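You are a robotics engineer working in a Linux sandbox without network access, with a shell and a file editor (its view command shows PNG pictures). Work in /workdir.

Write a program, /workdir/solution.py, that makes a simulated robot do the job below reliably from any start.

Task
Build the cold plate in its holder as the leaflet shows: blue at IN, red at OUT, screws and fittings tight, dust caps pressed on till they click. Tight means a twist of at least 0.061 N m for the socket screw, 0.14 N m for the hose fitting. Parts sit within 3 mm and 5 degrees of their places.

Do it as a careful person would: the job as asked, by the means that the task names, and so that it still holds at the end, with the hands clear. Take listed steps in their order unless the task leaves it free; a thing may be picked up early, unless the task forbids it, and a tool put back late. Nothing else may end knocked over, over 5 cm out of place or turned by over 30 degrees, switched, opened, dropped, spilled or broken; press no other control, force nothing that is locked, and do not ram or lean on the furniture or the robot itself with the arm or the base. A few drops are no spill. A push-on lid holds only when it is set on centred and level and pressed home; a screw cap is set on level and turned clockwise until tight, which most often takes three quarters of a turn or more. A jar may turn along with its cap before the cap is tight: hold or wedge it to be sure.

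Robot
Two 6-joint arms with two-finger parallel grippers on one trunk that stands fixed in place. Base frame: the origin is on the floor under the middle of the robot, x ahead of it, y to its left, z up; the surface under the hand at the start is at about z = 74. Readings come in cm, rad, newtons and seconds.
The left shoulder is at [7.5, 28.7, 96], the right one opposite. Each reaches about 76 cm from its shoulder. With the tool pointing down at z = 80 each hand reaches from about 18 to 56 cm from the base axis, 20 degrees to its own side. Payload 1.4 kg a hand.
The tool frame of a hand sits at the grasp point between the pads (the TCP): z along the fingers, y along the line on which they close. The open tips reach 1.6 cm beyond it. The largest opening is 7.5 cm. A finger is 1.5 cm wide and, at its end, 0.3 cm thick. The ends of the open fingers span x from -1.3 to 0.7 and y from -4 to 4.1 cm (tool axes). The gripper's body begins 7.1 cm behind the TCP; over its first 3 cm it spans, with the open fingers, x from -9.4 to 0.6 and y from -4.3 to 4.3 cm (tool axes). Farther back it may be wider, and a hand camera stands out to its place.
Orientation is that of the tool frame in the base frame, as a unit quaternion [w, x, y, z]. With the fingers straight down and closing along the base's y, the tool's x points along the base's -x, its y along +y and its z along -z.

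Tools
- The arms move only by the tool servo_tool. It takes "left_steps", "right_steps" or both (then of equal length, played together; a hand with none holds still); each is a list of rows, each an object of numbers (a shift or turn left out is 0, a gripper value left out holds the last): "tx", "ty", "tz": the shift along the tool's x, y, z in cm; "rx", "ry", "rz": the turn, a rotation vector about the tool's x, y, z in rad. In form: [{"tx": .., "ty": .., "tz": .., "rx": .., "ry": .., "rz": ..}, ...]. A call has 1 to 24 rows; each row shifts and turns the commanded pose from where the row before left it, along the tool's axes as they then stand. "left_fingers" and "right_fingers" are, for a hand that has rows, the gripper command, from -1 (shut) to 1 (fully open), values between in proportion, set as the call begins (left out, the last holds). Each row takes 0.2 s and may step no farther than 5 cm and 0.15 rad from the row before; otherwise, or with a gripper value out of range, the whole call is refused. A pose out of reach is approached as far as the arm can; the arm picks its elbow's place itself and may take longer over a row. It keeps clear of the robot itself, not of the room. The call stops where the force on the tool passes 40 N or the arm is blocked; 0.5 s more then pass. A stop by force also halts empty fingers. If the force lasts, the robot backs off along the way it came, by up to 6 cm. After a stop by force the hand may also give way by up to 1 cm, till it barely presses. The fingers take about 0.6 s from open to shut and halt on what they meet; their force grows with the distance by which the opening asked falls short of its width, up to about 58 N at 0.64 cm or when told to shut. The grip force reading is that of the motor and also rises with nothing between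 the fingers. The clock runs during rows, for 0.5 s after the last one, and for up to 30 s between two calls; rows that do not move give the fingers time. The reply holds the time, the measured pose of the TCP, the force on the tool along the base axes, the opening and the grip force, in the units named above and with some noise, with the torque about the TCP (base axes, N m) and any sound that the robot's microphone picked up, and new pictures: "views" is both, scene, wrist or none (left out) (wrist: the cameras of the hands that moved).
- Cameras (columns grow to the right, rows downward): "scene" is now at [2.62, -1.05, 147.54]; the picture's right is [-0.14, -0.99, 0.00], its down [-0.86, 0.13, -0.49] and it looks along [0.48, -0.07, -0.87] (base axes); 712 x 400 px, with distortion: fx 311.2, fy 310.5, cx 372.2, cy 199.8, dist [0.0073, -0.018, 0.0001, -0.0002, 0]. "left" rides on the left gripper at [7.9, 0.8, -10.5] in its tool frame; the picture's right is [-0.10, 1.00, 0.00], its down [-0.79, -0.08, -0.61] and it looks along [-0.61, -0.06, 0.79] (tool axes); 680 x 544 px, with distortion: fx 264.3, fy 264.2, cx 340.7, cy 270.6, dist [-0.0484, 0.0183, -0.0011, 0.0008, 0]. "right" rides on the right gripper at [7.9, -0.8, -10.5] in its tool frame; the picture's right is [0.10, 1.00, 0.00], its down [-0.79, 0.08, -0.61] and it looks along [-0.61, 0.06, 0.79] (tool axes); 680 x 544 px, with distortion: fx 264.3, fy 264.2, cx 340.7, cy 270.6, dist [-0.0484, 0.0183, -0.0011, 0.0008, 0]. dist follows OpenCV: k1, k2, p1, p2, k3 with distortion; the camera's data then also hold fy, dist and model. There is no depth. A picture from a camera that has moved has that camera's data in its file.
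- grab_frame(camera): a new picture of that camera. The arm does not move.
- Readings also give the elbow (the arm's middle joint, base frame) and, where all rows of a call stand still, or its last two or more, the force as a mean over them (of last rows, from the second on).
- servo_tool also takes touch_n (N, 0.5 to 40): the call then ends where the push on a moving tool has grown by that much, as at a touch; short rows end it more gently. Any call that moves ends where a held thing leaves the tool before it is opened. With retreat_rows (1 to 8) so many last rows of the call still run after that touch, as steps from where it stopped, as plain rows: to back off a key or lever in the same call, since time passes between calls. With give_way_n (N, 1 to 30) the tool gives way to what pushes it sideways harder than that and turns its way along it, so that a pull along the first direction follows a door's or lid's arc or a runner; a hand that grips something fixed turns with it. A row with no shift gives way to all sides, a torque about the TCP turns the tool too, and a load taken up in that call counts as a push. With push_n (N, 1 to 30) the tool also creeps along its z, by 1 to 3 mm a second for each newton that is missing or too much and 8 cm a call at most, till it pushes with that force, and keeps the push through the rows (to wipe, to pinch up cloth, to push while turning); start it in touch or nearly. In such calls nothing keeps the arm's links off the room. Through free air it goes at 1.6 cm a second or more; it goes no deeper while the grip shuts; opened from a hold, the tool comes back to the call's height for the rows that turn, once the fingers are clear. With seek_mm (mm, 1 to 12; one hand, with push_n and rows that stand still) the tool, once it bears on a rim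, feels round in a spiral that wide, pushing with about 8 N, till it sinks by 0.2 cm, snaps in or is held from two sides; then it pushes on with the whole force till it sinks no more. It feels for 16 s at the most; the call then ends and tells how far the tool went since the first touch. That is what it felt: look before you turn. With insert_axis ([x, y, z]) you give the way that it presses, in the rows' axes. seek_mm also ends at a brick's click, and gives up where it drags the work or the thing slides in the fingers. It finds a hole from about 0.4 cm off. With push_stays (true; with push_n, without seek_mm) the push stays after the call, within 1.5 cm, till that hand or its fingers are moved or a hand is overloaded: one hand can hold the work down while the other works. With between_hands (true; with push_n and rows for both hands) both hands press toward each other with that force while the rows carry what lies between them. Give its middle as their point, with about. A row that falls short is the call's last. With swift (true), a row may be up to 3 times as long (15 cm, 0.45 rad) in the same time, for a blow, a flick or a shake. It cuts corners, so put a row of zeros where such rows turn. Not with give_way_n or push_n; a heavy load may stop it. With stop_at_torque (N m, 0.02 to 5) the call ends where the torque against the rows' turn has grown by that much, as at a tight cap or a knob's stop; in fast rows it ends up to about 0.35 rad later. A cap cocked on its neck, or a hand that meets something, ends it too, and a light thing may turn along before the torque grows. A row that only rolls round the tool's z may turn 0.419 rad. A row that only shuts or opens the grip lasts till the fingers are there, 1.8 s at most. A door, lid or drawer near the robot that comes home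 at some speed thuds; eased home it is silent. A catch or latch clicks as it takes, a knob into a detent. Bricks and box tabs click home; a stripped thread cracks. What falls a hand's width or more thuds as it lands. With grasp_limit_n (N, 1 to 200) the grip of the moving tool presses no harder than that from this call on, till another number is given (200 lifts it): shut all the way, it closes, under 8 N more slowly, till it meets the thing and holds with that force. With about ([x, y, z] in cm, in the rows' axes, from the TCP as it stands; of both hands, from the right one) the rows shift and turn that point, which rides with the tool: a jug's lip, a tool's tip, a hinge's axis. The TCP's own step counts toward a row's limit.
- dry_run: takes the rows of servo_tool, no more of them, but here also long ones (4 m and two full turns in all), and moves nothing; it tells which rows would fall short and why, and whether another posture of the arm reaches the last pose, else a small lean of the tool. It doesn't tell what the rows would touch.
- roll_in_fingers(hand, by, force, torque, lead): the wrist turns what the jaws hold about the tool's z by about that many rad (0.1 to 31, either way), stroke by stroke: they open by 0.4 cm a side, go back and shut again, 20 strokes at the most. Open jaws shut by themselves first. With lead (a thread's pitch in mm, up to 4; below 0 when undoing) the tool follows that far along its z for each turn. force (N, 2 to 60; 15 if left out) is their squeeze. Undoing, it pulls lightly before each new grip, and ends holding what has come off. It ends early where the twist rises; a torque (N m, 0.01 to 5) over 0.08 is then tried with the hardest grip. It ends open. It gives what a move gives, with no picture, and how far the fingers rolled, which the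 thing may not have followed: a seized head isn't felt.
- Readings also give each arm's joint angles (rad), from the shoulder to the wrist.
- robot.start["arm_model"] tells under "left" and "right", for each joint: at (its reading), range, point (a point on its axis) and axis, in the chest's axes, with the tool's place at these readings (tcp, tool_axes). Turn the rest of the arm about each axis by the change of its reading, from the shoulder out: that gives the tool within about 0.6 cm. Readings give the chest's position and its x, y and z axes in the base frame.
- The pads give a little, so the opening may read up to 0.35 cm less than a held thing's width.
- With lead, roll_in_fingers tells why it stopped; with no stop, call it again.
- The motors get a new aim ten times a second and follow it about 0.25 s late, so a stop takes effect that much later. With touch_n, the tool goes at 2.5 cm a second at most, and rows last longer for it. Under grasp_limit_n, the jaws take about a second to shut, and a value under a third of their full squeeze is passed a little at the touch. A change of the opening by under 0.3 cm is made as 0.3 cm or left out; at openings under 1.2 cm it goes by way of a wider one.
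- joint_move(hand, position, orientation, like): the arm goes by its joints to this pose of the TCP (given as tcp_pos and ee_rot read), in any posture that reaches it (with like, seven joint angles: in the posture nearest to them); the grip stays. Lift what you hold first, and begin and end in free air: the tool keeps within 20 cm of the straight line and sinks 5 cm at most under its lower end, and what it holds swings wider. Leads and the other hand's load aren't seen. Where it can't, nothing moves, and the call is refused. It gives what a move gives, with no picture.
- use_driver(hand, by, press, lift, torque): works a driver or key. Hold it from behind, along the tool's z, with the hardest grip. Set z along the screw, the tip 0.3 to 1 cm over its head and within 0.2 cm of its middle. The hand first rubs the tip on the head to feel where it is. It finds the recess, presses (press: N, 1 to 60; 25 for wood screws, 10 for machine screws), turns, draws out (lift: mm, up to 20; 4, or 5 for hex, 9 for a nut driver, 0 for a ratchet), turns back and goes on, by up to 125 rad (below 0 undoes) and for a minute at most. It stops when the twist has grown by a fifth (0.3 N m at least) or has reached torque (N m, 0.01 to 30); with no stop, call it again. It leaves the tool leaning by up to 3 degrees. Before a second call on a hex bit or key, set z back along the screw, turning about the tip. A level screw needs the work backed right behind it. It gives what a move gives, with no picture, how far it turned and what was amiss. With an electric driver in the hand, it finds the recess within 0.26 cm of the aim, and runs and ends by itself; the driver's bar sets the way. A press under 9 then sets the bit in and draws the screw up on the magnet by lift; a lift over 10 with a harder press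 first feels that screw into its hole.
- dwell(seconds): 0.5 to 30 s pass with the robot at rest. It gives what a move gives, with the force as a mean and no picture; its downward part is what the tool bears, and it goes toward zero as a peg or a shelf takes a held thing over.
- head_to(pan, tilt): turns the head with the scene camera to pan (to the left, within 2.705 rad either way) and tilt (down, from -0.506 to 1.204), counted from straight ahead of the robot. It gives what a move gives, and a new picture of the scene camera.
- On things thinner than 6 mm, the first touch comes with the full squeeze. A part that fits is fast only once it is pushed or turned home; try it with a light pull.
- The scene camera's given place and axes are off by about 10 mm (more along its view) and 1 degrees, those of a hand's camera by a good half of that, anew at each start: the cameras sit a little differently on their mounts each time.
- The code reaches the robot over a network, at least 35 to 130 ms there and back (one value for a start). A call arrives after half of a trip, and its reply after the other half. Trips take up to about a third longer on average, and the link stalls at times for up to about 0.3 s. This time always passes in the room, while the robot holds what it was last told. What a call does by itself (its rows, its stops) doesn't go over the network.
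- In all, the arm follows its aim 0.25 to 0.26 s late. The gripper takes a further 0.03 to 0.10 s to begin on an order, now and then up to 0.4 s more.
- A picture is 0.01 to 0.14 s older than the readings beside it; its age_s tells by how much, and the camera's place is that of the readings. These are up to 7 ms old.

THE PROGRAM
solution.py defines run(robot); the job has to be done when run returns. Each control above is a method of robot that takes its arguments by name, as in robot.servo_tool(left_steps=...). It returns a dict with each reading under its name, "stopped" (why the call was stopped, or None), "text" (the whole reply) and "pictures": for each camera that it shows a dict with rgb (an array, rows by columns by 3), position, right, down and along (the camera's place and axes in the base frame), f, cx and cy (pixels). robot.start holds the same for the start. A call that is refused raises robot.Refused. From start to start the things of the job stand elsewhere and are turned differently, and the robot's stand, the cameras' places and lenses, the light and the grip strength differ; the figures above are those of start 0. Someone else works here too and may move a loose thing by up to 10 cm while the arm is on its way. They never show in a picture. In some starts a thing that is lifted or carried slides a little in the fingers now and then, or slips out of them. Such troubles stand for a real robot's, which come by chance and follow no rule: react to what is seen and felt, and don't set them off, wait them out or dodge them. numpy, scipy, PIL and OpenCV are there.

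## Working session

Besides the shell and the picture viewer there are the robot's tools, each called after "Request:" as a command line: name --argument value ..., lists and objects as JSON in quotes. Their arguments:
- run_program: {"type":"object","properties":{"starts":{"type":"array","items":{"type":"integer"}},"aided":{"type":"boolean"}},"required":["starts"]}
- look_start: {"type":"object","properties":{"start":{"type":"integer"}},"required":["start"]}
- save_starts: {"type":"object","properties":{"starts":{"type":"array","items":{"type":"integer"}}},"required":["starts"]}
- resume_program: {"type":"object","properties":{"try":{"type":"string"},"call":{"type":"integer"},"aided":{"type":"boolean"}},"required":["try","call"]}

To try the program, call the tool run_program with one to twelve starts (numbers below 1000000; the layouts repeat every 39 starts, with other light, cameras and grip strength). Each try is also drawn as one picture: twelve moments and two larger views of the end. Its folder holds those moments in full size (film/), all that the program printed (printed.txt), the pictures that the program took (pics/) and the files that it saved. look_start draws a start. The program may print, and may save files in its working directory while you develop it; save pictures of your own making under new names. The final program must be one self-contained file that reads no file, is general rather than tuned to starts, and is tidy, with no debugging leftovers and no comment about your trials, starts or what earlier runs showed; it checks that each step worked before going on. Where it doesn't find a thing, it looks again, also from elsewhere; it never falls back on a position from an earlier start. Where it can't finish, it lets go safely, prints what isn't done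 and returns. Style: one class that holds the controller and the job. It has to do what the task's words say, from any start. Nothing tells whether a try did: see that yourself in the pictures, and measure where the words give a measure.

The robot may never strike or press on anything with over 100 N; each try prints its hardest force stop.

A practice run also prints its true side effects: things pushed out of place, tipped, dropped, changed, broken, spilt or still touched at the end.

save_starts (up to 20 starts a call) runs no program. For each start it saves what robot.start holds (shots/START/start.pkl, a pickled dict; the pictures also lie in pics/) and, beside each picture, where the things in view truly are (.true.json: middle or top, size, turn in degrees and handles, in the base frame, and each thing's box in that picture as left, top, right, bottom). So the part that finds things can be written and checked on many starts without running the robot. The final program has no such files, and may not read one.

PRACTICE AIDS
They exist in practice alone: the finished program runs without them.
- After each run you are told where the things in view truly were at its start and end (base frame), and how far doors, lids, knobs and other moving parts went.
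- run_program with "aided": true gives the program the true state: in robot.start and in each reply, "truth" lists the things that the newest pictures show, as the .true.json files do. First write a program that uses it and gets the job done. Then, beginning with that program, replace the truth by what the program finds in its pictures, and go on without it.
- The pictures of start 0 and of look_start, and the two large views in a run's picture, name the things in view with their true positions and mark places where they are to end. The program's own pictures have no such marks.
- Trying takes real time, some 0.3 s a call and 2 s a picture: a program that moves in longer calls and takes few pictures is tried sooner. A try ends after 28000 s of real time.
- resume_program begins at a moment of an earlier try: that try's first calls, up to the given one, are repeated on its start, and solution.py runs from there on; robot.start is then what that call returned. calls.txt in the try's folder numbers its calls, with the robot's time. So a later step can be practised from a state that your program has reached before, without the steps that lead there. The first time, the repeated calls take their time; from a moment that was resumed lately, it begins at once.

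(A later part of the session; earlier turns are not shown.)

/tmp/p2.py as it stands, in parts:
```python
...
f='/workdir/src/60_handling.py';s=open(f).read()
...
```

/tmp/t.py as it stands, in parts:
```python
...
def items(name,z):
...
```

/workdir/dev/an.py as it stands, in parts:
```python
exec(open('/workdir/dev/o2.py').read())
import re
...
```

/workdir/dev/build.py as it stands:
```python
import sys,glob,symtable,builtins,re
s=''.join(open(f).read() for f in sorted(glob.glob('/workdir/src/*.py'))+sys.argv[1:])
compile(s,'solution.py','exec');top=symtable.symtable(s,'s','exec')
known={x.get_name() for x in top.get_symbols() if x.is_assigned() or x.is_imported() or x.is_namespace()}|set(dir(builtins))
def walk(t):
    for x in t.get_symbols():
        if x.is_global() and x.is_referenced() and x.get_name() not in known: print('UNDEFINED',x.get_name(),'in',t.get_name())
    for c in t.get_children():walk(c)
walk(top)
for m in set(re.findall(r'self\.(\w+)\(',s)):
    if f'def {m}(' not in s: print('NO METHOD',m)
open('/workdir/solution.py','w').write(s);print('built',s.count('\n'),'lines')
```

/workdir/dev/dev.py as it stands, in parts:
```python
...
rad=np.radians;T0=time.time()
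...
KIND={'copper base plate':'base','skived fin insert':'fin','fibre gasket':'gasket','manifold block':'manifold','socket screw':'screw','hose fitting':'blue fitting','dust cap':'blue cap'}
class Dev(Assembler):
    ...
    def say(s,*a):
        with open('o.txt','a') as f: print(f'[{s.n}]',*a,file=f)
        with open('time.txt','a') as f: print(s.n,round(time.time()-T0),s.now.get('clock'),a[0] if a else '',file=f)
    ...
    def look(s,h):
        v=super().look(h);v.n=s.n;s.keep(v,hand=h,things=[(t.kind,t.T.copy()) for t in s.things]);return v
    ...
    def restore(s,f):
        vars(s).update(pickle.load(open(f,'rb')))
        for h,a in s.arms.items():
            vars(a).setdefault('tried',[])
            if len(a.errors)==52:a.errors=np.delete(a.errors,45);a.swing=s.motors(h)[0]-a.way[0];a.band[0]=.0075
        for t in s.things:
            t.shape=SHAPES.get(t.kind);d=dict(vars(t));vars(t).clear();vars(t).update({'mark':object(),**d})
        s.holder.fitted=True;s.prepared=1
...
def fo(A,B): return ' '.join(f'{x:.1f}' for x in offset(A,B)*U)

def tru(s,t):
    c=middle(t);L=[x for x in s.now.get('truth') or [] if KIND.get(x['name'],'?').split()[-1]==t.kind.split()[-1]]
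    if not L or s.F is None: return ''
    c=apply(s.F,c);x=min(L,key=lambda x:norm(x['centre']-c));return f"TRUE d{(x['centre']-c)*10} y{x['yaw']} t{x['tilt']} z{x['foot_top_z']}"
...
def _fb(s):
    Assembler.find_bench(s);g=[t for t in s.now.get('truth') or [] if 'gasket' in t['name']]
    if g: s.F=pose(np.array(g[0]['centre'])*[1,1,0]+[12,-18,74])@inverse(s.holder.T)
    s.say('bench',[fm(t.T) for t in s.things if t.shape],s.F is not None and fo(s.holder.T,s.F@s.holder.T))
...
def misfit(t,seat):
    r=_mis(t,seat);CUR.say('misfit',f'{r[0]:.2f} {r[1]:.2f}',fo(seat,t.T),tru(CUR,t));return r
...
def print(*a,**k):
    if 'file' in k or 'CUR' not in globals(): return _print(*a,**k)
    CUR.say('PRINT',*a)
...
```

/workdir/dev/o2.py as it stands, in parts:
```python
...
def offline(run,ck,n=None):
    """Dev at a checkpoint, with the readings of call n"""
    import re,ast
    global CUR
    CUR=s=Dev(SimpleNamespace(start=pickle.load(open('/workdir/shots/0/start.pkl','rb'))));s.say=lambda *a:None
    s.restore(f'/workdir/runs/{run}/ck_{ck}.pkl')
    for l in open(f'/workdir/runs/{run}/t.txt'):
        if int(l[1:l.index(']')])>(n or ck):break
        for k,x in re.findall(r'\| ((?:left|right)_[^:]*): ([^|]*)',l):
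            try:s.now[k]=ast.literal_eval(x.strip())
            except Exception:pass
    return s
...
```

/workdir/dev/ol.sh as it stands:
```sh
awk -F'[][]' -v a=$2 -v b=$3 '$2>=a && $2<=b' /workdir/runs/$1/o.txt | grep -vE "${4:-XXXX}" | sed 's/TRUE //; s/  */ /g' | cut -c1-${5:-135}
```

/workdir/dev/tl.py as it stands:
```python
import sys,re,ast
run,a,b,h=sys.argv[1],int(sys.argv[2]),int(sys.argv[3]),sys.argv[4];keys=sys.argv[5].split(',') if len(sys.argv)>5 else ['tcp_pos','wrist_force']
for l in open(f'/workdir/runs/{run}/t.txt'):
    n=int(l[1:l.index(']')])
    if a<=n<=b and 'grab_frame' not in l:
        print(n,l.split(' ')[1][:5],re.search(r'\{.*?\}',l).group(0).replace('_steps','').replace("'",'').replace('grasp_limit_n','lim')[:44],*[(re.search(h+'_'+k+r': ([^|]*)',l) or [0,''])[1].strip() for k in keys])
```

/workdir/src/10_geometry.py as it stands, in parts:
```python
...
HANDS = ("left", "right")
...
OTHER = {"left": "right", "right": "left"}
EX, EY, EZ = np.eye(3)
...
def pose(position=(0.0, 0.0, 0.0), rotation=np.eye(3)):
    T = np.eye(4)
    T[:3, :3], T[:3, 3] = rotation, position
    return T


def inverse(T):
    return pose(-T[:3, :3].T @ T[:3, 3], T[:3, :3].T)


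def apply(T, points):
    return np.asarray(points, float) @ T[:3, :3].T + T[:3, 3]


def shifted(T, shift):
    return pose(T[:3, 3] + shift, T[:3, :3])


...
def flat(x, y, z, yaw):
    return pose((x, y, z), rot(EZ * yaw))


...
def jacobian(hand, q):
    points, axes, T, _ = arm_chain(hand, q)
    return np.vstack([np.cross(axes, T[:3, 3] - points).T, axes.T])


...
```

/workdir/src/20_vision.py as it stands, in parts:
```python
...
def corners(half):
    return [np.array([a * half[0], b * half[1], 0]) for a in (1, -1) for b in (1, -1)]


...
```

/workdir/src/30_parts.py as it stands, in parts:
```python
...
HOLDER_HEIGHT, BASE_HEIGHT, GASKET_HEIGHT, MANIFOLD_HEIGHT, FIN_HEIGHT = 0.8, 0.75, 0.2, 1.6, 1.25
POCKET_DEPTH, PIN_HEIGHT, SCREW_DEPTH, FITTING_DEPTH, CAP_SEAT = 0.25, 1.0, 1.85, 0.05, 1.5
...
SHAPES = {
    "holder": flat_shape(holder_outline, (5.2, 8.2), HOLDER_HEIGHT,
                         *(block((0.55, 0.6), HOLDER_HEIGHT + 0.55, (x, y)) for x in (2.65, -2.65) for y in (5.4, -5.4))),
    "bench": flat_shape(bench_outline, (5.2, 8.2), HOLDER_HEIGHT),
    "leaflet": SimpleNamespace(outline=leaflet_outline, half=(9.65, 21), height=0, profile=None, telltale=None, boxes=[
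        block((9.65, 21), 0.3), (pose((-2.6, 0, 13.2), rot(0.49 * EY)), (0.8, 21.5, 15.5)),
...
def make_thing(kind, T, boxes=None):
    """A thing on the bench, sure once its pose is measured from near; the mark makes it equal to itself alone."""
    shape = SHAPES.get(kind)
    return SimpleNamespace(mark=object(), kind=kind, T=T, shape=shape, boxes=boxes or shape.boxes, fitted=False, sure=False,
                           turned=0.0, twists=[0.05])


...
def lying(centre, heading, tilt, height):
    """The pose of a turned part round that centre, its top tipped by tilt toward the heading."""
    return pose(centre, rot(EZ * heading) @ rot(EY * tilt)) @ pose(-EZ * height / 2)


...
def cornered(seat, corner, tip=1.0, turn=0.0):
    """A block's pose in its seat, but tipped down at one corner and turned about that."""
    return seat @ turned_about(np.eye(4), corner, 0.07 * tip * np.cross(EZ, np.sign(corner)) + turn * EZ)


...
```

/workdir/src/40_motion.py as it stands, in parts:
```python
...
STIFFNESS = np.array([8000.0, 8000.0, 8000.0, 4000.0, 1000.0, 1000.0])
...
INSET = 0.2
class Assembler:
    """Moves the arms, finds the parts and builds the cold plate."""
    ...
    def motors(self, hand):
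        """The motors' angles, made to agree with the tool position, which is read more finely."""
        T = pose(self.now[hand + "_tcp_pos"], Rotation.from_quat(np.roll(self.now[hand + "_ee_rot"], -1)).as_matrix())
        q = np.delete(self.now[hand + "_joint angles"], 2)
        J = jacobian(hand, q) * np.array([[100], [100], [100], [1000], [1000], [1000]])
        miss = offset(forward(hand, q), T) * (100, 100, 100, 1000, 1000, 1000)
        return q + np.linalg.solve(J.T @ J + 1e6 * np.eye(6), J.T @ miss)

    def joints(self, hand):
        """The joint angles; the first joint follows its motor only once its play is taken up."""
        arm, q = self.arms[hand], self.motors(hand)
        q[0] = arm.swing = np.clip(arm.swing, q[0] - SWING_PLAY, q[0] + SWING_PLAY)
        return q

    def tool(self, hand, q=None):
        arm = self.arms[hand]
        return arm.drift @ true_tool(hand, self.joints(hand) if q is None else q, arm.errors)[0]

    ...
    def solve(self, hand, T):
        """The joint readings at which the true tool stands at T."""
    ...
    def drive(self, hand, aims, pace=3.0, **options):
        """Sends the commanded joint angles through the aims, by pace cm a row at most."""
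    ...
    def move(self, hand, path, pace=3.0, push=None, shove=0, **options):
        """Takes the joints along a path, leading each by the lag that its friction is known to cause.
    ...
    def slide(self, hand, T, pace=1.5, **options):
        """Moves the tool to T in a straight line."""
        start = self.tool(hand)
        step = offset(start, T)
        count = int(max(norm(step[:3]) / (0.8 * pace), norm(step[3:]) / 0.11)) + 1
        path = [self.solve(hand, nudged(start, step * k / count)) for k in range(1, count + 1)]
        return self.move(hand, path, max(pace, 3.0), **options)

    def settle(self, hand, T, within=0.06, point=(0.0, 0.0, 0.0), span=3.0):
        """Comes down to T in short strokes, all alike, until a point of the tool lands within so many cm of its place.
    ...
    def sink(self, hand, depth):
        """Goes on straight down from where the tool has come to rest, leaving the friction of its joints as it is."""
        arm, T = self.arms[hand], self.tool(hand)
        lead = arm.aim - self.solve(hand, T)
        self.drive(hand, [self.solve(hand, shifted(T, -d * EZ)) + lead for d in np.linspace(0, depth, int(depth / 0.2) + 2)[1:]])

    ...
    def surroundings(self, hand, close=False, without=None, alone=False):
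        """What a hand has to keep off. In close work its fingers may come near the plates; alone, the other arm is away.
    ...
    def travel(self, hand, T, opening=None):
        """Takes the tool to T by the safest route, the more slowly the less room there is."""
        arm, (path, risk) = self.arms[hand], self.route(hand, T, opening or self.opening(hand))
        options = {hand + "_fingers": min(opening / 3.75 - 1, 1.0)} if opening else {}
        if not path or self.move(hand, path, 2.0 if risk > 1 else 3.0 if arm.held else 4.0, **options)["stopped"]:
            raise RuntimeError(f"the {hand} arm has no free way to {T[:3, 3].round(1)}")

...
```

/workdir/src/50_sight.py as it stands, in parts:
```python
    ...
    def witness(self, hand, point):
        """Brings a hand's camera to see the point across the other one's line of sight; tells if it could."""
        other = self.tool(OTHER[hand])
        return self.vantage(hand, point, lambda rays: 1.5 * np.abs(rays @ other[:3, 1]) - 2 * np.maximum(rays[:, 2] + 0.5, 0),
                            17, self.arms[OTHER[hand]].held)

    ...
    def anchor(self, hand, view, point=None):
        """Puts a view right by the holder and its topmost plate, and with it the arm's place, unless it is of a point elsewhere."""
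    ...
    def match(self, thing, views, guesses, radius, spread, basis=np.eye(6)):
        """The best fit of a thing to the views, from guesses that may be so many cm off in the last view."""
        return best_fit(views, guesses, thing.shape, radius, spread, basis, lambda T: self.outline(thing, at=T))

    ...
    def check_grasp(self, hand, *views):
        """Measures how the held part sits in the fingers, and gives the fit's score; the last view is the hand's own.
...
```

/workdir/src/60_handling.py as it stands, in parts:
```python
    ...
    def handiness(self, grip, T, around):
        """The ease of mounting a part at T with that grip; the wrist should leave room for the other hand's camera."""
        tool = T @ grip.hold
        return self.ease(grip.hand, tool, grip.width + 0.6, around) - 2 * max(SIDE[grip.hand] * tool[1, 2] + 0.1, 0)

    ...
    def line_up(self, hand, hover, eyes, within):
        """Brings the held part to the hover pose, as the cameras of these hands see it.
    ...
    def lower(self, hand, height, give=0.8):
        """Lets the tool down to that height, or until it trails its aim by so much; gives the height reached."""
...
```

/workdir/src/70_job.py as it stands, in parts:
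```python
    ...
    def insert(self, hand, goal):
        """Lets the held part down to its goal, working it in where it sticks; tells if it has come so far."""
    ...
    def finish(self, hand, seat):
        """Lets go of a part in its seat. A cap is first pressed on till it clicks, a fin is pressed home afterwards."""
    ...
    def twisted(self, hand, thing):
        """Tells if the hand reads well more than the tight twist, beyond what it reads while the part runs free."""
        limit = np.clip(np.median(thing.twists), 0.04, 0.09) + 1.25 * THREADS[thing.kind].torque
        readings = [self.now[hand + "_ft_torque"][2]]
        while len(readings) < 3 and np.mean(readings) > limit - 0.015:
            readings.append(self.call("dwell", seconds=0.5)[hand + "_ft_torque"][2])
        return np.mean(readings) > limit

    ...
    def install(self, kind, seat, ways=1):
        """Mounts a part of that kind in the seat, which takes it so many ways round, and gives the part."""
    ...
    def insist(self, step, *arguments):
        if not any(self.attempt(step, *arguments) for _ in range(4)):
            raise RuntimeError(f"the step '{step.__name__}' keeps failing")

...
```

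```bash
cd /workdir && cat > dev/tm.py <<'E'
import sys,glob,re,collections
R=sys.argv[1];tot=collections.defaultdict(lambda:[0,0,0,0])
for d in sorted(glob.glob(f'/workdir/runs/{R}_*')):
    tm={}
    for l in open(d+'/time.txt'):
        p=l.split()
        if len(p)>2 and p[0].isdigit(): tm[int(p[0])]=(float(p[1]),float(p[2]))
    last=(0,0,0);out=[]
    for l in open(d+'/o.txt'):
        m=re.match(r'\[(\d+)\] (CHECKPOINT (.*)|survey)',l)
        if m and (m[3] or len(out)==1):
            n=int(m[1]);k=(m[3] or 'survey').split()[-1];cur=(n,*tm[n]);dd=[a-b for a,b in zip(cur,last)];last=cur
            out.append(f'{k[:3]}{dd[2]:.0f}')
            for i in range(3):tot[k][i]+=dd[i]
            tot[k][3]+=1
    if len(sys.argv)>2: print(d[-9:],' '.join(out))
for k,v in tot.items(): print(k,v[3],'calls %.0f real %.0f sim %.0f'%tuple(x/v[3] for x in v[:3]))
E
python dev/tm.py 045 1
```

```text
_start103 pre62 sur187 bas52 fin71 fin77 gas47 man118 scr66 scr153 scr79 scr82 tig154 tig246 tig146 tig191 fit124
_start106 pre63 sur166 bas61 fin190 fin70 gas54 man73 scr73 scr80 scr142 scr114 tig218 tig147
_start107 pre67 sur186 bas132 fin235 fin307 gas78 man100 scr63 scr143 scr141 scr66 tig152 tig165 tig149 tig159 fit73 tig128 fit92
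_start115 pre62 sur176 bas154 fin78 fin344 gas51 man95 scr109 scr108 scr81 scr79 tig163 tig165 tig152
_start120 pre73 sur324 bas93 fin220 fin98 gas72 man85 scr94 scr163 scr82 scr250 tig154 tig153 tig143 tig148 fit282 tig112 fit154
_start131 pre71 sur191 bas73 fin74 fin88 gas72 man59 scr129 scr70 scr233 scr80 tig141 tig129 tig142 tig188 fit172 tig109 fit139
5_start78 pre64 sur199 bas80 fin81 fin95 gas224 man110 scr79 scr128 scr77 scr116 tig150 tig158 tig152 tig184 fit84 tig123 fit166
5_start80 pre67 sur250 bas53 fin349 fin83 gas70 man69 scr146 scr122 scr73 scr68 tig148 tig138 tig138 tig139 fit97 tig120 fit104 tig105
5_start81 pre77 sur287 bas79 fin265 fin136 gas80 man88 scr106 scr190 scr195 scr553 tig156 tig157 tig143 tig148 fit200
5_start86 pre60 sur216 bas79 fin210 fin81 gas65 man70 scr78 scr74 scr129 scr67 tig191 tig137 tig146 tig177 fit108 tig124 fit66
5_start88 pre66 sur213 bas115 fin378 fin99 gas56 man111 scr82 scr105 scr112
5_start89 pre64 sur192 bas105 fin219 fin221 gas139 man67 scr76 scr58 scr70 scr133 tig208 tig154 tig142 tig177 fit77 tig116
prepared 12 calls 37 real 87 sim 66
survey 12 calls 78 real 501 sim 216
base 12 calls 52 real 131 sim 90
fin 24 calls 116 real 235 sim 170
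gasket 12 calls 51 real 135 sim 84
manifold 12 calls 51 real 143 sim 87
screw 47 calls 58 real 164 sim 117
tight 49 calls 66 real 491 sim 153
fitting 15 calls 67 real 169 sim 129
```

```bash
cd /workdir && bash dev/ol.sh 045_start115 1015 1060 XXXX 170; python dev/tl.py 045_start115 1028 1042 left | cut -c1-170
```

```text
[1017] twisted True 0.12 b0.050 25.6 w0.7 (50.65,-0.94,77.96|y-154.1 t152.0@26)
[1018] twisted False 0.08 b0.050 25.9 w0.67 (50.58,-0.98,77.96|y-169.2 t152.2@11)
[1019] twisted False -0.01 b0.050 26.2 w0.62 (50.48,-0.94,77.97|y174.9 t152.4@-6)
[1022] twisted True 0.16 b0.050 26.5 w0.61 (50.43,-0.96,77.96|y160.4 t152.4@-21)
[1025] CHECKPOINT tight
[1025] strokes left 19 (54.23,8.38,79.09|y-134.2 t151.4@46)
[1038] settle False 10 calls 6.8 -4.0 9.9 -0.9 -1.5 -0.0
[1040] lower 0.68 2 calls
[1042] PRINT Mishap: the fingers have missed the screw
[1044] strokes left 19 (54.23,8.38,79.09|y-134.2 t151.4@46)
[1056] settle False 10 calls 7.4 -3.5 7.1 -0.8 -1.5 0.0
[1057] lower 0.67 1 calls
[1059] PRINT Mishap: the fingers have missed the screw
1029 servo {left: 4} [55.61, 8.28, 79.13] [6.1, -3.9, 2.4]
1030 servo {left: 4} [56.2, 7.83, 79.4] [5.6, -3.8, -0.5]
1031 servo {left: 4} [56.16, 7.76, 79.87] [0.9, -1.3, 0.2]
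1032 servo {left: 4} [56.15, 7.68, 79.96] [2.3, 0.0, -0.1]
1033 servo {left: 4} [56.38, 7.45, 80.25] [3.3, -1.4, 1.0]
1034 servo {left: 4} [56.48, 7.37, 80.52] [2.1, -1.2, 0.5]
1035 servo {left: 4} [56.39, 7.52, 80.16] [-7.8, 4.8, -0.9]
1036 servo {left: 4} [56.28, 7.39, 80.26] [-0.9, 1.5, -0.1]
1037 servo {left: 4} [56.33, 7.42, 80.35] [0.7, -0.4, 0.1]
1038 servo {left: 4} [56.16, 7.45, 80.2] [0.1, 0.6, 0.7]
1039 servo {left: 3} [56.22, 7.39, 79.91] [1.9, -0.7, 2.5]
1040 servo {left: 3} [56.23, 7.42, 79.86] [1.6, -2.0, 5.3]
1041 servo {left: 2, left_fingers: -1.0, lim: 30} [55.85, 7.87, 79.82] [-1.0, 0.3, 3.3]
1042 servo {left: 2, left_fingers: -1.0, lim: 30} [55.86, 7.86, 79.82] [-1.2, 0.9, 2.1]
```

```bash
cd /workdir && python - <<'E'
import re
for run,a,b in (('045_start115',1026,1036),('045_start106',908,918)):
  for l in open(f'runs/{run}/t.txt'):
    n=int(l[1:l.index(']')])
    if a<=n<=b:
        g=lambda k:re.search(k+r': (\[[^\]]*\])',l)
        if g('left_tcp_pos'):print(n,l.split()[1][:5],g('left_tcp_pos')[1],g('left_joint angles')[1],g('left_wrist_force')[1])
E
bash dev/ol.sh 045_start106 905 925 XXXX 170; grep -n "JOINT_LOW\b.*=\|JOINT_HIGH\b.*=" src/10*.py
```

```text
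1026 servo [24.14, 43.86, 101.04] [-0.672, -0.307, 0.0, 1.96, 1.148, 1.566, 0.075] [-0.1, -0.6, 0.1]
1027 servo [55.67, 7.69, 82.97] [0.485, 1.267, 0.0, 0.417, 1.318, 2.018, 1.279] [-5.6, 3.1, -0.2]
1029 servo [55.61, 8.28, 79.13] [0.478, 1.211, 0.0, 0.682, 1.107, 2.028, 1.278] [6.1, -3.9, 2.4]
1030 servo [56.2, 7.83, 79.4] [0.48, 1.199, 0.0, 0.698, 1.066, 2.026, 1.279] [5.6, -3.8, -0.5]
1031 servo [56.16, 7.76, 79.87] [0.482, 1.199, 0.0, 0.677, 1.089, 2.026, 1.279] [0.9, -1.3, 0.2]
1032 servo [56.15, 7.68, 79.96] [0.483, 1.197, 0.0, 0.677, 1.091, 2.028, 1.286] [2.3, 0.0, -0.1]
1033 servo [56.38, 7.45, 80.25] [0.485, 1.194, 0.0, 0.677, 1.082, 2.03, 1.29] [3.3, -1.4, 1.0]
1034 servo [56.48, 7.37, 80.52] [0.485, 1.19, 0.0, 0.675, 1.08, 2.03, 1.288] [2.1, -1.2, 0.5]
1035 servo [56.39, 7.52, 80.16] [0.483, 1.192, 0.0, 0.684, 1.075, 2.026, 1.281] [-7.8, 4.8, -0.9]
1036 servo [56.28, 7.39, 80.26] [0.487, 1.19, 0.0, 0.681, 1.08, 2.028, 1.283] [-0.9, 1.5, -0.1]
908 servo [50.91, -3.62, 79.77] [0.761, 1.052, 0.0, 1.037, 0.717, 2.213, 1.307] [-0.5, 2.1, 5.4]
909 servo [50.74, -3.35, 79.72] [0.761, 1.054, 0.0, 1.035, 0.733, 2.22, 1.304] [1.4, -1.6, 6.7]
910 servo [51.28, -3.0, 79.58] [0.489, 1.086, 0.0, 0.998, 0.773, 0.838, -1.443] [-4.8, 1.7, 2.6]
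911 servo [51.54, -3.1, 79.83] [0.487, 1.084, 0.0, 0.997, 0.763, 0.836, -1.438] [3.6, -1.1, 1.0]
912 servo [50.64, -5.61, 78.94] [0.775, 1.007, 0.0, 1.183, 0.511, 2.166, 1.325] [-2.7, 2.2, 0.9]
913 servo [50.78, -5.41, 78.97] [0.771, 1.007, 0.0, 1.183, 0.51, 2.168, 1.321] [-0.6, 0.1, 2.8]
914 servo [50.78, -5.36, 78.97] [0.771, 1.007, 0.0, 1.183, 0.511, 2.168, 1.318] [-0.7, -1.0, 2.2]
915 servo [50.79, -5.33, 78.95] [0.771, 1.007, 0.0, 1.185, 0.508, 2.173, 1.314] [-1.2, -2.1, 1.8]
916 servo [50.79, -5.22, 78.94] [0.771, 1.007, 0.0, 1.185, 0.511, 2.173, 1.311] [-2.4, -1.2, 1.0]
917 servo [50.81, -5.18, 78.93] [0.77, 1.007, 0.0, 1.185, 0.511, 2.175, 1.307] [-3.1, -1.8, 1.5]
918 servo [50.85, -5.15, 78.94] [0.77, 1.009, 0.0, 1.182, 0.513, 2.175, 1.306] [-4.1, -1.3, 2.0]
[908] settle False 10 calls 2.4 -0.5 -2.8 -4.6 -5.0 0.0
[908] lower -0.25 0 calls
[922] settle False 10 calls 3.0 -15.0 -12.8 -9.9 -8.0 -1.0
[922] lower -1.25 0 calls
[924] PRINT Mishap: the fingers have missed the screw
12:JOINT_LOW = np.array([-1.6, -0.9, 0.42, -1.40, 0.18, -1.92])
13:JOINT_HIGH = np.array([1.6, 1.9, 2.85, 1.40, 2.96, 1.92])
```

```bash
cd /workdir; cat > /tmp/t5.py <<'E'
exec(open('/workdir/dev/o2.py').read())
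import re,ast
X=[];S=[]
for d in sorted(glob.glob('/workdir/runs/045_*')):
    cks=sorted(int(f.split('_')[-1][:-4]) for f in glob.glob(d+'/ck_*.pkl'))
    s=Dev(SimpleNamespace(start=pickle.load(open('/workdir/shots/0/start.pkl','rb'))));out=[]
    for l in open(d+'/t.txt'):
        n=int(l[1:l.index(']')])
        for k,x in re.findall(r'\| ((?:left|right)_[^:]*): ([^|]*)',l):
            try:s.now[k]=ast.literal_eval(x.strip())
            except Exception:pass
        if n in cks:
            s.restore(f'{d}/ck_{n}.pkl')
            for h in HANDS:
                q=s.motors(h);w=np.r_[s.now[h+'_wrist_force'],np.multiply(s.now[h+'_ft_torque'],100)]
                ex=s.arms[h].aim-q+w@jacobian(h,q)/STIFFNESS;X.append(ex);S.append(s.arms[h].sag)
                if np.abs(ex).max()>.035: out.append(f'{n}{h[0]}:{np.abs(ex).max()*1000:.0f}')
    print(d[-8:],' '.join(out))
X=np.array(X)*1000;S=np.array(S)*1000
for p in (1,10,50,90,99):print(p,np.percentile(X,p,0),np.percentile(S,p,0))
E
python /tmp/t5.py
```

```text
start103 145r:56 242r:38 465l:71 992r:41
start106 148l:35 347l:48 656l:40 843l:56
start107 574r:56 734l:40 834l:47 962l:50 1021l:43 1088l:63 1125l:54 1186l:58 1235l:48
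start115 514l:65 888r:38 962l:74 1025l:45
start120 385l:50 418r:37 457r:44 500l:47 585l:35 623l:54 714l:61 774l:61 885l:39 1076l:43
start131 158r:41 295r:58 426r:39 636r:49 683r:68 742r:58 830r:85 918r:88 969r:79 1041r:56
_start78 158r:44 410r:47 472r:42 509r:36 725r:47 853r:40 939r:40 984r:38 1037r:46
_start80 1004l:41 1166l:44
_start81 558r:42 647r:38 1068l:52 1178l:82 1261l:53
_start86 157l:46 408l:49 452r:35 653l:55 741l:43 794l:42 853l:89 931l:76 991l:48 1048l:86
_start88 541l:86 696r:38 757l:39 826r:48
_start89 583l:61 622l:47 1146r:41
1 [-29.19 -41.14 -77.07 -44.38 -34.53 -29.27] [-13.13 -34.98 -66.61 -42.12 -12.77 -13.7 ]
10 [-11.82 -18.42 -20.02 -19.47 -21.39 -13.53] [ -6.15  -9.55 -18.1  -15.05  -5.74  -6.58]
50 [-0.09 -2.83  0.06  0.45 -3.4   0.51] [ 0.12  1.62 -2.36  0.04 -0.47 -0.27]
90 [ 9.39 23.31 21.74 30.03 15.78 13.01] [ 6.57 11.98 13.72  9.99  4.7   6.85]
99 [24.8  47.22 53.56 75.51 34.2  27.98] [16.83 32.4  50.89 42.71 12.3  14.04]
```

```bash
cd /workdir && ls runs/045_start86 | grep -v ck_; sed -n '40,42p' runs/045_start86/calls.txt | cut -c1-400; sed -n '41p' runs/045_start86/t.txt | cut -c1-900; python - <<'E'
import pickle
m=pickle.load(open('/workdir/shots/0/start.pkl','rb'))['arm_model']['left']
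print([j['range'] for j in (m['joints'] if 'joints' in m else m.values()) if isinstance(j,dict)])
E
```

```text
calls.txt
film
film.png
o.txt
pics
printed.txt
solution.py
t.txt
time.txt
v
40 66.0 s servo_tool
41 66.1 s grab_frame
42 68.2 s servo_tool
[41] grab_frame {'camera': 'left'} taken
[]
```

```bash
cd /workdir && cat dev/ns.py; bash dev/ol.sh 045_start86 158 240 'settle|find' 175 | head -50
```

```text
import re,glob,sys,numpy as np,ast
from scipy.spatial.transform import Rotation as R
rows=[]
for d in sorted(glob.glob(f'runs/{sys.argv[1]}_start*')):
    T={int(l[1:l.index(']')]):l for l in open(d+'/t.txt')};C=[]
    for l in open(d+'/o.txt'):
        a=l.split()
        if len(a)<2: continue
        if a[1]=='plan' and 'NONE' not in l: kind=a[2];hand,way=re.search(r'(left|right) way(\d+)',l).groups()
        if a[1]=='grasp': g=re.search(r'\|y(\S+) t(\S+)@(-?\d+)',l).groups()
        if a[1]=='circle' and kind=='fin':
            if a[3]=='3': C=[];g0=g
            C.append((float(a[4][1:]),np.array(l.split('[')[2].split(']')[0].split(),float)))
            q=ast.literal_eval(re.search(hand+r'_ee_rot: ([^|]*)',T[int(a[0][1:-1])]).group(1).strip());M=R.from_quat(np.roll(q,-1)).as_matrix()
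        if a[1]=='misfit' and len(C)==3:
            fw=np.cross(M[:,1],[0,0,1]);ta=np.radians(float(g0[2]));s=fw[:2]@[np.cos(ta),np.sin(ta)]>0;k=int(way)>=10
            m=re.search(r' t(\d+) z\[([\d.]+), ([\d.]+)\]',l)
            rows.append((bool(s),round(np.degrees(np.arccos(-M[2,2]))),C[0][1][int(k)],C[0][1][1-k],C[1][1][int(k)],C[1][1][1-k],C[0][0]-75.3,float(m.group(3))<76.85));C=[]
A=np.array(rows,float);np.set_printoptions(precision=1,suppress=True,linewidth=200)
for s in (0,1):
  for lo,hi in ((0,20),(20,40),(40,60)):
    B=A[(A[:,0]==s)&(A[:,1]>=lo)&(A[:,1]<hi)]
    if len(B):print('fwd' if s else 'back',lo,len(B),'ok',B[:,7].sum(),'along',np.percentile(B[:,2],(10,50,90)),'side',np.percentile(B[:,3],(10,50,90)),'| along',np.percentile(B[:,4],(10,50,90)),'side',np.percentile(B[:,5],(10,50,90)),'z',np.percentile(B[:,6]*10,(10,50,90)))
[164] lower -0.06 1 calls
[167] take True w2.58
[171] witness True (45.61,-4.67,84.77|y163.1 t131.2@-17)
[173] grasp 0.82 2 3.4 0.1 -7.0 -0.3 0.8 0.2 (56.13,5.29,77.41|y88.8 t5.1@144) d[ 0.56 -0.09 0.68] y-90.0 t5 z[77.2, 78.9]
[177] grasp 0.78 2 -0.1 0.0 -0.1 -0.2 0.6 0.1 (56.24,4.56,76.17|y88.6 t5.7@139) d[0.3 0.06 0.1 ] y-91.0 t6 z[76.0, 77.7]
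[179] lower 0.04 2 calls
[180] circle 0 1.5 z75.41 [-4. 1.8] [3.1, 0.5, 2.2]
[181] circle 0 1.5 z75.36 [-1.5 0.69] [2.3, -2.0, 2.5]
[182] circle 0 5 z75.42 [-1.35 0.9 ] [3.0, -1.2, 5.6]
[183] circle 0 11 z75.28 [-1.33 1.05] [1.5, 0.1, 10.3]
[185] grasp 0.8 2 0.1 0.1 0.0 -0.1 -0.6 0.3 (56.05,4.54,75.52|y88.1 t1.8@96) d[-0.24 -0.5 0.51] y-91.0 t2 z[75.5, 76.9]
[185] misfit 0.21 0.28 -0.2 -1.9 2.2 -1.8 -0.2 -0.6 d[-0.24 -0.5 0.51] y-91.0 t2 z[75.5, 76.9]
[188] grasp 0.79 2 -0.0 0.0 0.0 -0.0 -0.1 0.1 (55.70,4.83,75.81|y88.4 t1.1@9) d[-0.84 -0.11 0.69] y-91.0 t1 z[75.8, 77.1]
[194] grasp 0.81 2 -0.1 0.1 -0.1 0.1 0.4 0.2 (55.82,4.49,75.96|y88.5 t5.5@40) d[-1.44 -0.14 0.2 ] y-90.0 t6 z[75.8, 77.5]
[195] lower 0.35 1 calls
[196] circle 0 1.5 z76.24 [ 4.22 15.16] [-0.5, 0.0, 0.2]
[197] circle 0 1.5 z75.71 [14.18 7.02] [3.2, -1.0, -1.9]
[198] circle 0 5 z75.62 [14.56 9.94] [4.3, -0.2, 4.4]
[199] circle 0 11 z75.37 [9.64 6.78] [3.1, 2.0, 9.8]
[201] grasp 0.79 2 0.1 0.1 -0.5 0.0 0.3 0.2 (57.10,6.04,75.58|y90.0 t1.7@-127) d[-1.37 -0.34 0.92] y-89.0 t2 z[75.6, 77.0]
[201] misfit 1.71 0.34 10.3 13.0 2.8 1.3 -1.0 1.3 d[-1.37 -0.34 0.92] y-89.0 t2 z[75.6, 77.0]
[204] grasp 0.78 2 -0.2 -0.0 0.3 -0.1 0.2 0.1 (55.35,4.76,75.79|y88.7 t1.7@-25) d[-1.4 -0.27 -0.16] y-90.0 t2 z[75.7, 77.1]
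[207] grasp 0.8 2 0.2 0.0 -0.4 0.1 0.2 -0.1 (56.16,4.31,76.14|y88.3 t5.1@139) d[-0.99 -0.34 0.34] y-91.0 t6 z[76.0, 77.6]
[210] grasp 0.73 2 0.1 0.0 -0.2 -0.0 -0.0 0.1 (56.34,4.61,76.21|y88.5 t5.9@132) d[-0.75 -0.49 0.63] y-90.0 t6 z[76.0, 77.7]
[212] lower 0.10 2 calls
[213] circle 0 1.5 z75.37 [-3.81 -1.41] [5.1, 0.0, 1.0]
[214] circle 0 1.5 z75.28 [ 0.81 -1.91] [-0.1, -1.9, 1.5]
[215] circle 0 5 z75.37 [ 0.09 -1.67] [2.4, -0.4, 4.4]
[216] circle 0 11 z75.26 [ 0.06 -1.83] [1.5, 0.8, 8.6]
[218] grasp 0.75 2 0.0 0.0 -0.5 0.1 2.6 0.0 (56.38,4.82,75.58|y88.6 t1.6@-94) d[-1.46 0.05 1. ] y-90.0 t1 z[75.6, 77.0]
[218] misfit 0.32 0.32 3.1 0.8 2.8 1.6 -0.1 -0.1 d[-1.46 0.05 1. ] y-90.0 t1 z[75.6, 77.0]
[221] grasp 0.74 2 -0.2 0.1 0.3 0.1 -0.2 0.1 (56.04,4.72,76.13|y88.8 t0.2@-22) d[-1.13 -0.08 0.45] y-90.0 t0 z[76.1, 77.4]
[226] grasp 0.79 2 -0.0 0.0 -0.2 -0.2 -0.1 0.1 (55.88,4.57,76.27|y89.0 t5.8@48) d[-1.01 -0.01 0.1 ] y-90.0 t6 z[76.1, 77.8]
[229] lower 0.06 3 calls
[230] circle 0 1.5 z75.46 [ 1.05 -0.27] [-6.7, -0.1, 0.9]
[231] circle 0 1.5 z75.41 [ 2.95 -0.17] [-0.2, -4.1, -1.0]
[232] circle 0 5 z75.46 [5.31 0.5 ] [3.5, -2.0, 2.8]
[233] circle 0 11 z75.20 [-0.93 -3.39] [1.7, 1.7, 10.0]
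[235] grasp 0.76 2 -0.2 -0.1 0.4 -0.1 0.5 -0.1 (55.83,4.77,75.53|y89.3 t0.7@40) d[-0.05 0.4 0.44] y-89.0 t2 z[75.5, 76.9]
[235] misfit 0.26 0.26 -2.4 0.4 2.3 -0.5 0.5 0.6 d[-0.05 0.4 0.44] y-89.0 t2 z[75.5, 76.9]
[236] PRINT Mishap: the fin does not go into its seat
```

```bash
cd /workdir && grep -l "seek_mm" dev/*.py runs/*/solution.py | head; grep -h "seek_mm" runs/0[0-3]*/t.txt | cut -c1-110,600-1000 | head -8; grep -h -i "seek\|felt\|spiral" runs/0[0-3]*/o.txt | cut -c1-300 | head -12
```

```text
(no output)
```

```bash
cd /workdir && cat > dev/fast.py <<'E'

def lead(s,h):
    w=np.r_[s.now[h+'_wrist_force'],np.multiply(s.now[h+'_ft_torque'],100)]
    return -w@jacobian(h,s.motors(h))/STIFFNESS
def _dr(s,h,aims,*a,**k):
    r=Assembler.drive(s,h,aims,*a,**k);A=np.array(aims)
    with open('x.txt','a') as f: _print(s.n,int(h=='left'),*np.r_[s.arms[h].aim,s.motors(h),lead(s,h),A.min(0),A.max(0)].round(4),int(bool(r['stopped'])),file=f)
    return r
Dev.drive=_dr
def _fb2(s):
    _fb(s);s.t0=s.now['truth']
Dev.find_bench=_fb2
def quick_things(s,unsure=('base','fin')):
    for t in s.t0:
        k=KIND.get(t['name']);c=np.array(t['centre']);y=rad(t['yaw'])
        if k:
            T=lying(c,y,rad(t['tilt']),SHAPES[k].height) if SHAPES[k].profile else flat(*c[:2],t['foot_top_z'][0],y)
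            s.things.append(make_thing(k,inverse(s.F)@T));s.things[-1].sure=k not in unsure
E
cat > dev/e20.py <<'E'

def verdict(s,h,name,seat,c0):
    v=s.anchor(h,s.look(h));a=s.arms[h];T=s.tool(h)
    s.say('RESULT',name,f'{s.now["clock"]-c0:.0f}s lean{np.degrees(np.arccos(-T[2,2])):.0f}',fo(seat,a.held.T),tru(s,a.held))
def strong(s,h,seat,corner,tip,push,shove,wig):
    grasp=s.arms[h].grasp
    along,across=sorted((seat[:3,:3]*np.sign(corner)).T[:2],key=lambda way:abs(way@s.tool(h)[:3,1]))
    def height(): return apply(s.tool(h)@grasp,corner)[2]-seat[2,3]
    s.lower(h,s.tool(h)[2,3]-height()-.1,.5)
    for p,sh,back,steps in ((push,shove*across,INSET,[(tip,0)]*2),(push,shove*(.6*across+along),0,[(tip,wig),(tip,-wig),(tip,0)]),
            (push,.7*shove*(across+along),0,[(tip*.7,wig),(tip*.4,-wig),(tip*.2,wig),(0,-wig),(0,0)]),(push+1,0,0,[(0,wig),(0,-wig),(0,0)])):
        level=shifted(seat,height()*EZ-back*along)
        s.move(h,[s.solve(h,cornered(level,corner,*st)@inverse(grasp)) for st in steps],push=p,shove=sh)
        T=s.tool(h)@grasp;s.say('stage',f'z{height()*10:.1f}',np.sign(corner[:2])*apply(inverse(seat)@T,corner)[:2]*10-np.abs(corner[:2])*10,s.now[h+"_wrist_force"])
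def trial_mount(s,h,seats):
    arm,shape,eyes=s.arms[h],s.arms[h].held.shape,[h]
    around=s.surroundings(h,close=True,alone=True)
    seat=max(seats,key=lambda T:s.handiness(arm.grip,T,around))
    dips=sorted(corners(shape.half),key=lambda p:p@arm.grip.hold[:3,2]-s.handiness(arm.grip,cornered(seat,p,1.6),around))
    s.travel(h,shifted(seat,3.4*EZ)@inverse(arm.grasp));s.slide(h,shifted(seat,1.8*EZ)@inverse(arm.grasp),.7)
    if s.witness(OTHER[h],apply(seat,EZ)): eyes.insert(0,OTHER[h])
    def up(): s.slide(h,shifted(seat,1.6*EZ)@inverse(arm.grasp),.5,push=0)
    for name in ('P','A0','P','A1','P','B0','B1'):
        c0=s.now['clock']
        if name=='P':
            s.line_up(h,shifted(seat,.6*EZ),eyes,.1)
            s.settle(h,shifted(seat,.42*EZ)@inverse(arm.grasp),.03,arm.grasp[:3,3],1.5);s.sink(h,.45)
        else:
            c=dips[int(name[1])];s.line_up(h,shifted(cornered(seat@pose(-INSET*np.sign(c)),c,1.7),.6*EZ),eyes,.1)
            strong(s,h,seat,c,1.7,*{'A':(4,7,.02),'B':(2,5,.04)}[name[0]])
        verdict(s,h,name,seat,c0);up()
    c0=s.now['clock'];s.line_up(h,shifted(seat,.6*EZ),eyes,.1);s.lower(h,(seat@inverse(arm.grasp))[2,3],.3);verdict(s,h,'L',seat,c0)
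    r=s.drive(h,[arm.aim]*2,push_n=12,seek_mm=4,insert_axis=(-s.tool(h)[2,:3]).tolist());s.say('SEEK',r['text'][-300:].replace('\n',' | '))
    arm.aim=s.motors(h)+lead(s,h);verdict(s,h,'S',seat,c0)
    s.check_grasp(h,*(s.anchor(e,s.look(e)) for e in eyes));aside,above=misfit(arm.held,seat)
    if max(aside,above-.11)>.15: raise RuntimeError('not in')
    s.move(h,[s.joints(h)],push=0);s.finish(h,seat)
def main(s):
    SHAPES['fin'].squeeze=30;s.limit=1000
    s.insist(s.prepare);quick_things(s)
    base=s.install('base',s.holder.T@flat(0,0,HOLDER_HEIGHT,-math.pi/2),2)
    stack=base.T@flat(0,0,BASE_HEIGHT,math.pi*(base.T[:3,0]@s.holder.T[:3,1]>0))
    Dev.mount=trial_mount
    for x in (2.1,-2.1): s.install('fin',stack@pose((x,0,-POCKET_DEPTH)),2)
    s.say('END')
E
python dev/build.py dev/dev.py dev/fast.py dev/e20.py
```

```text
UNDEFINED CUR in misfit
UNDEFINED CUR in print
built 2066 lines
```

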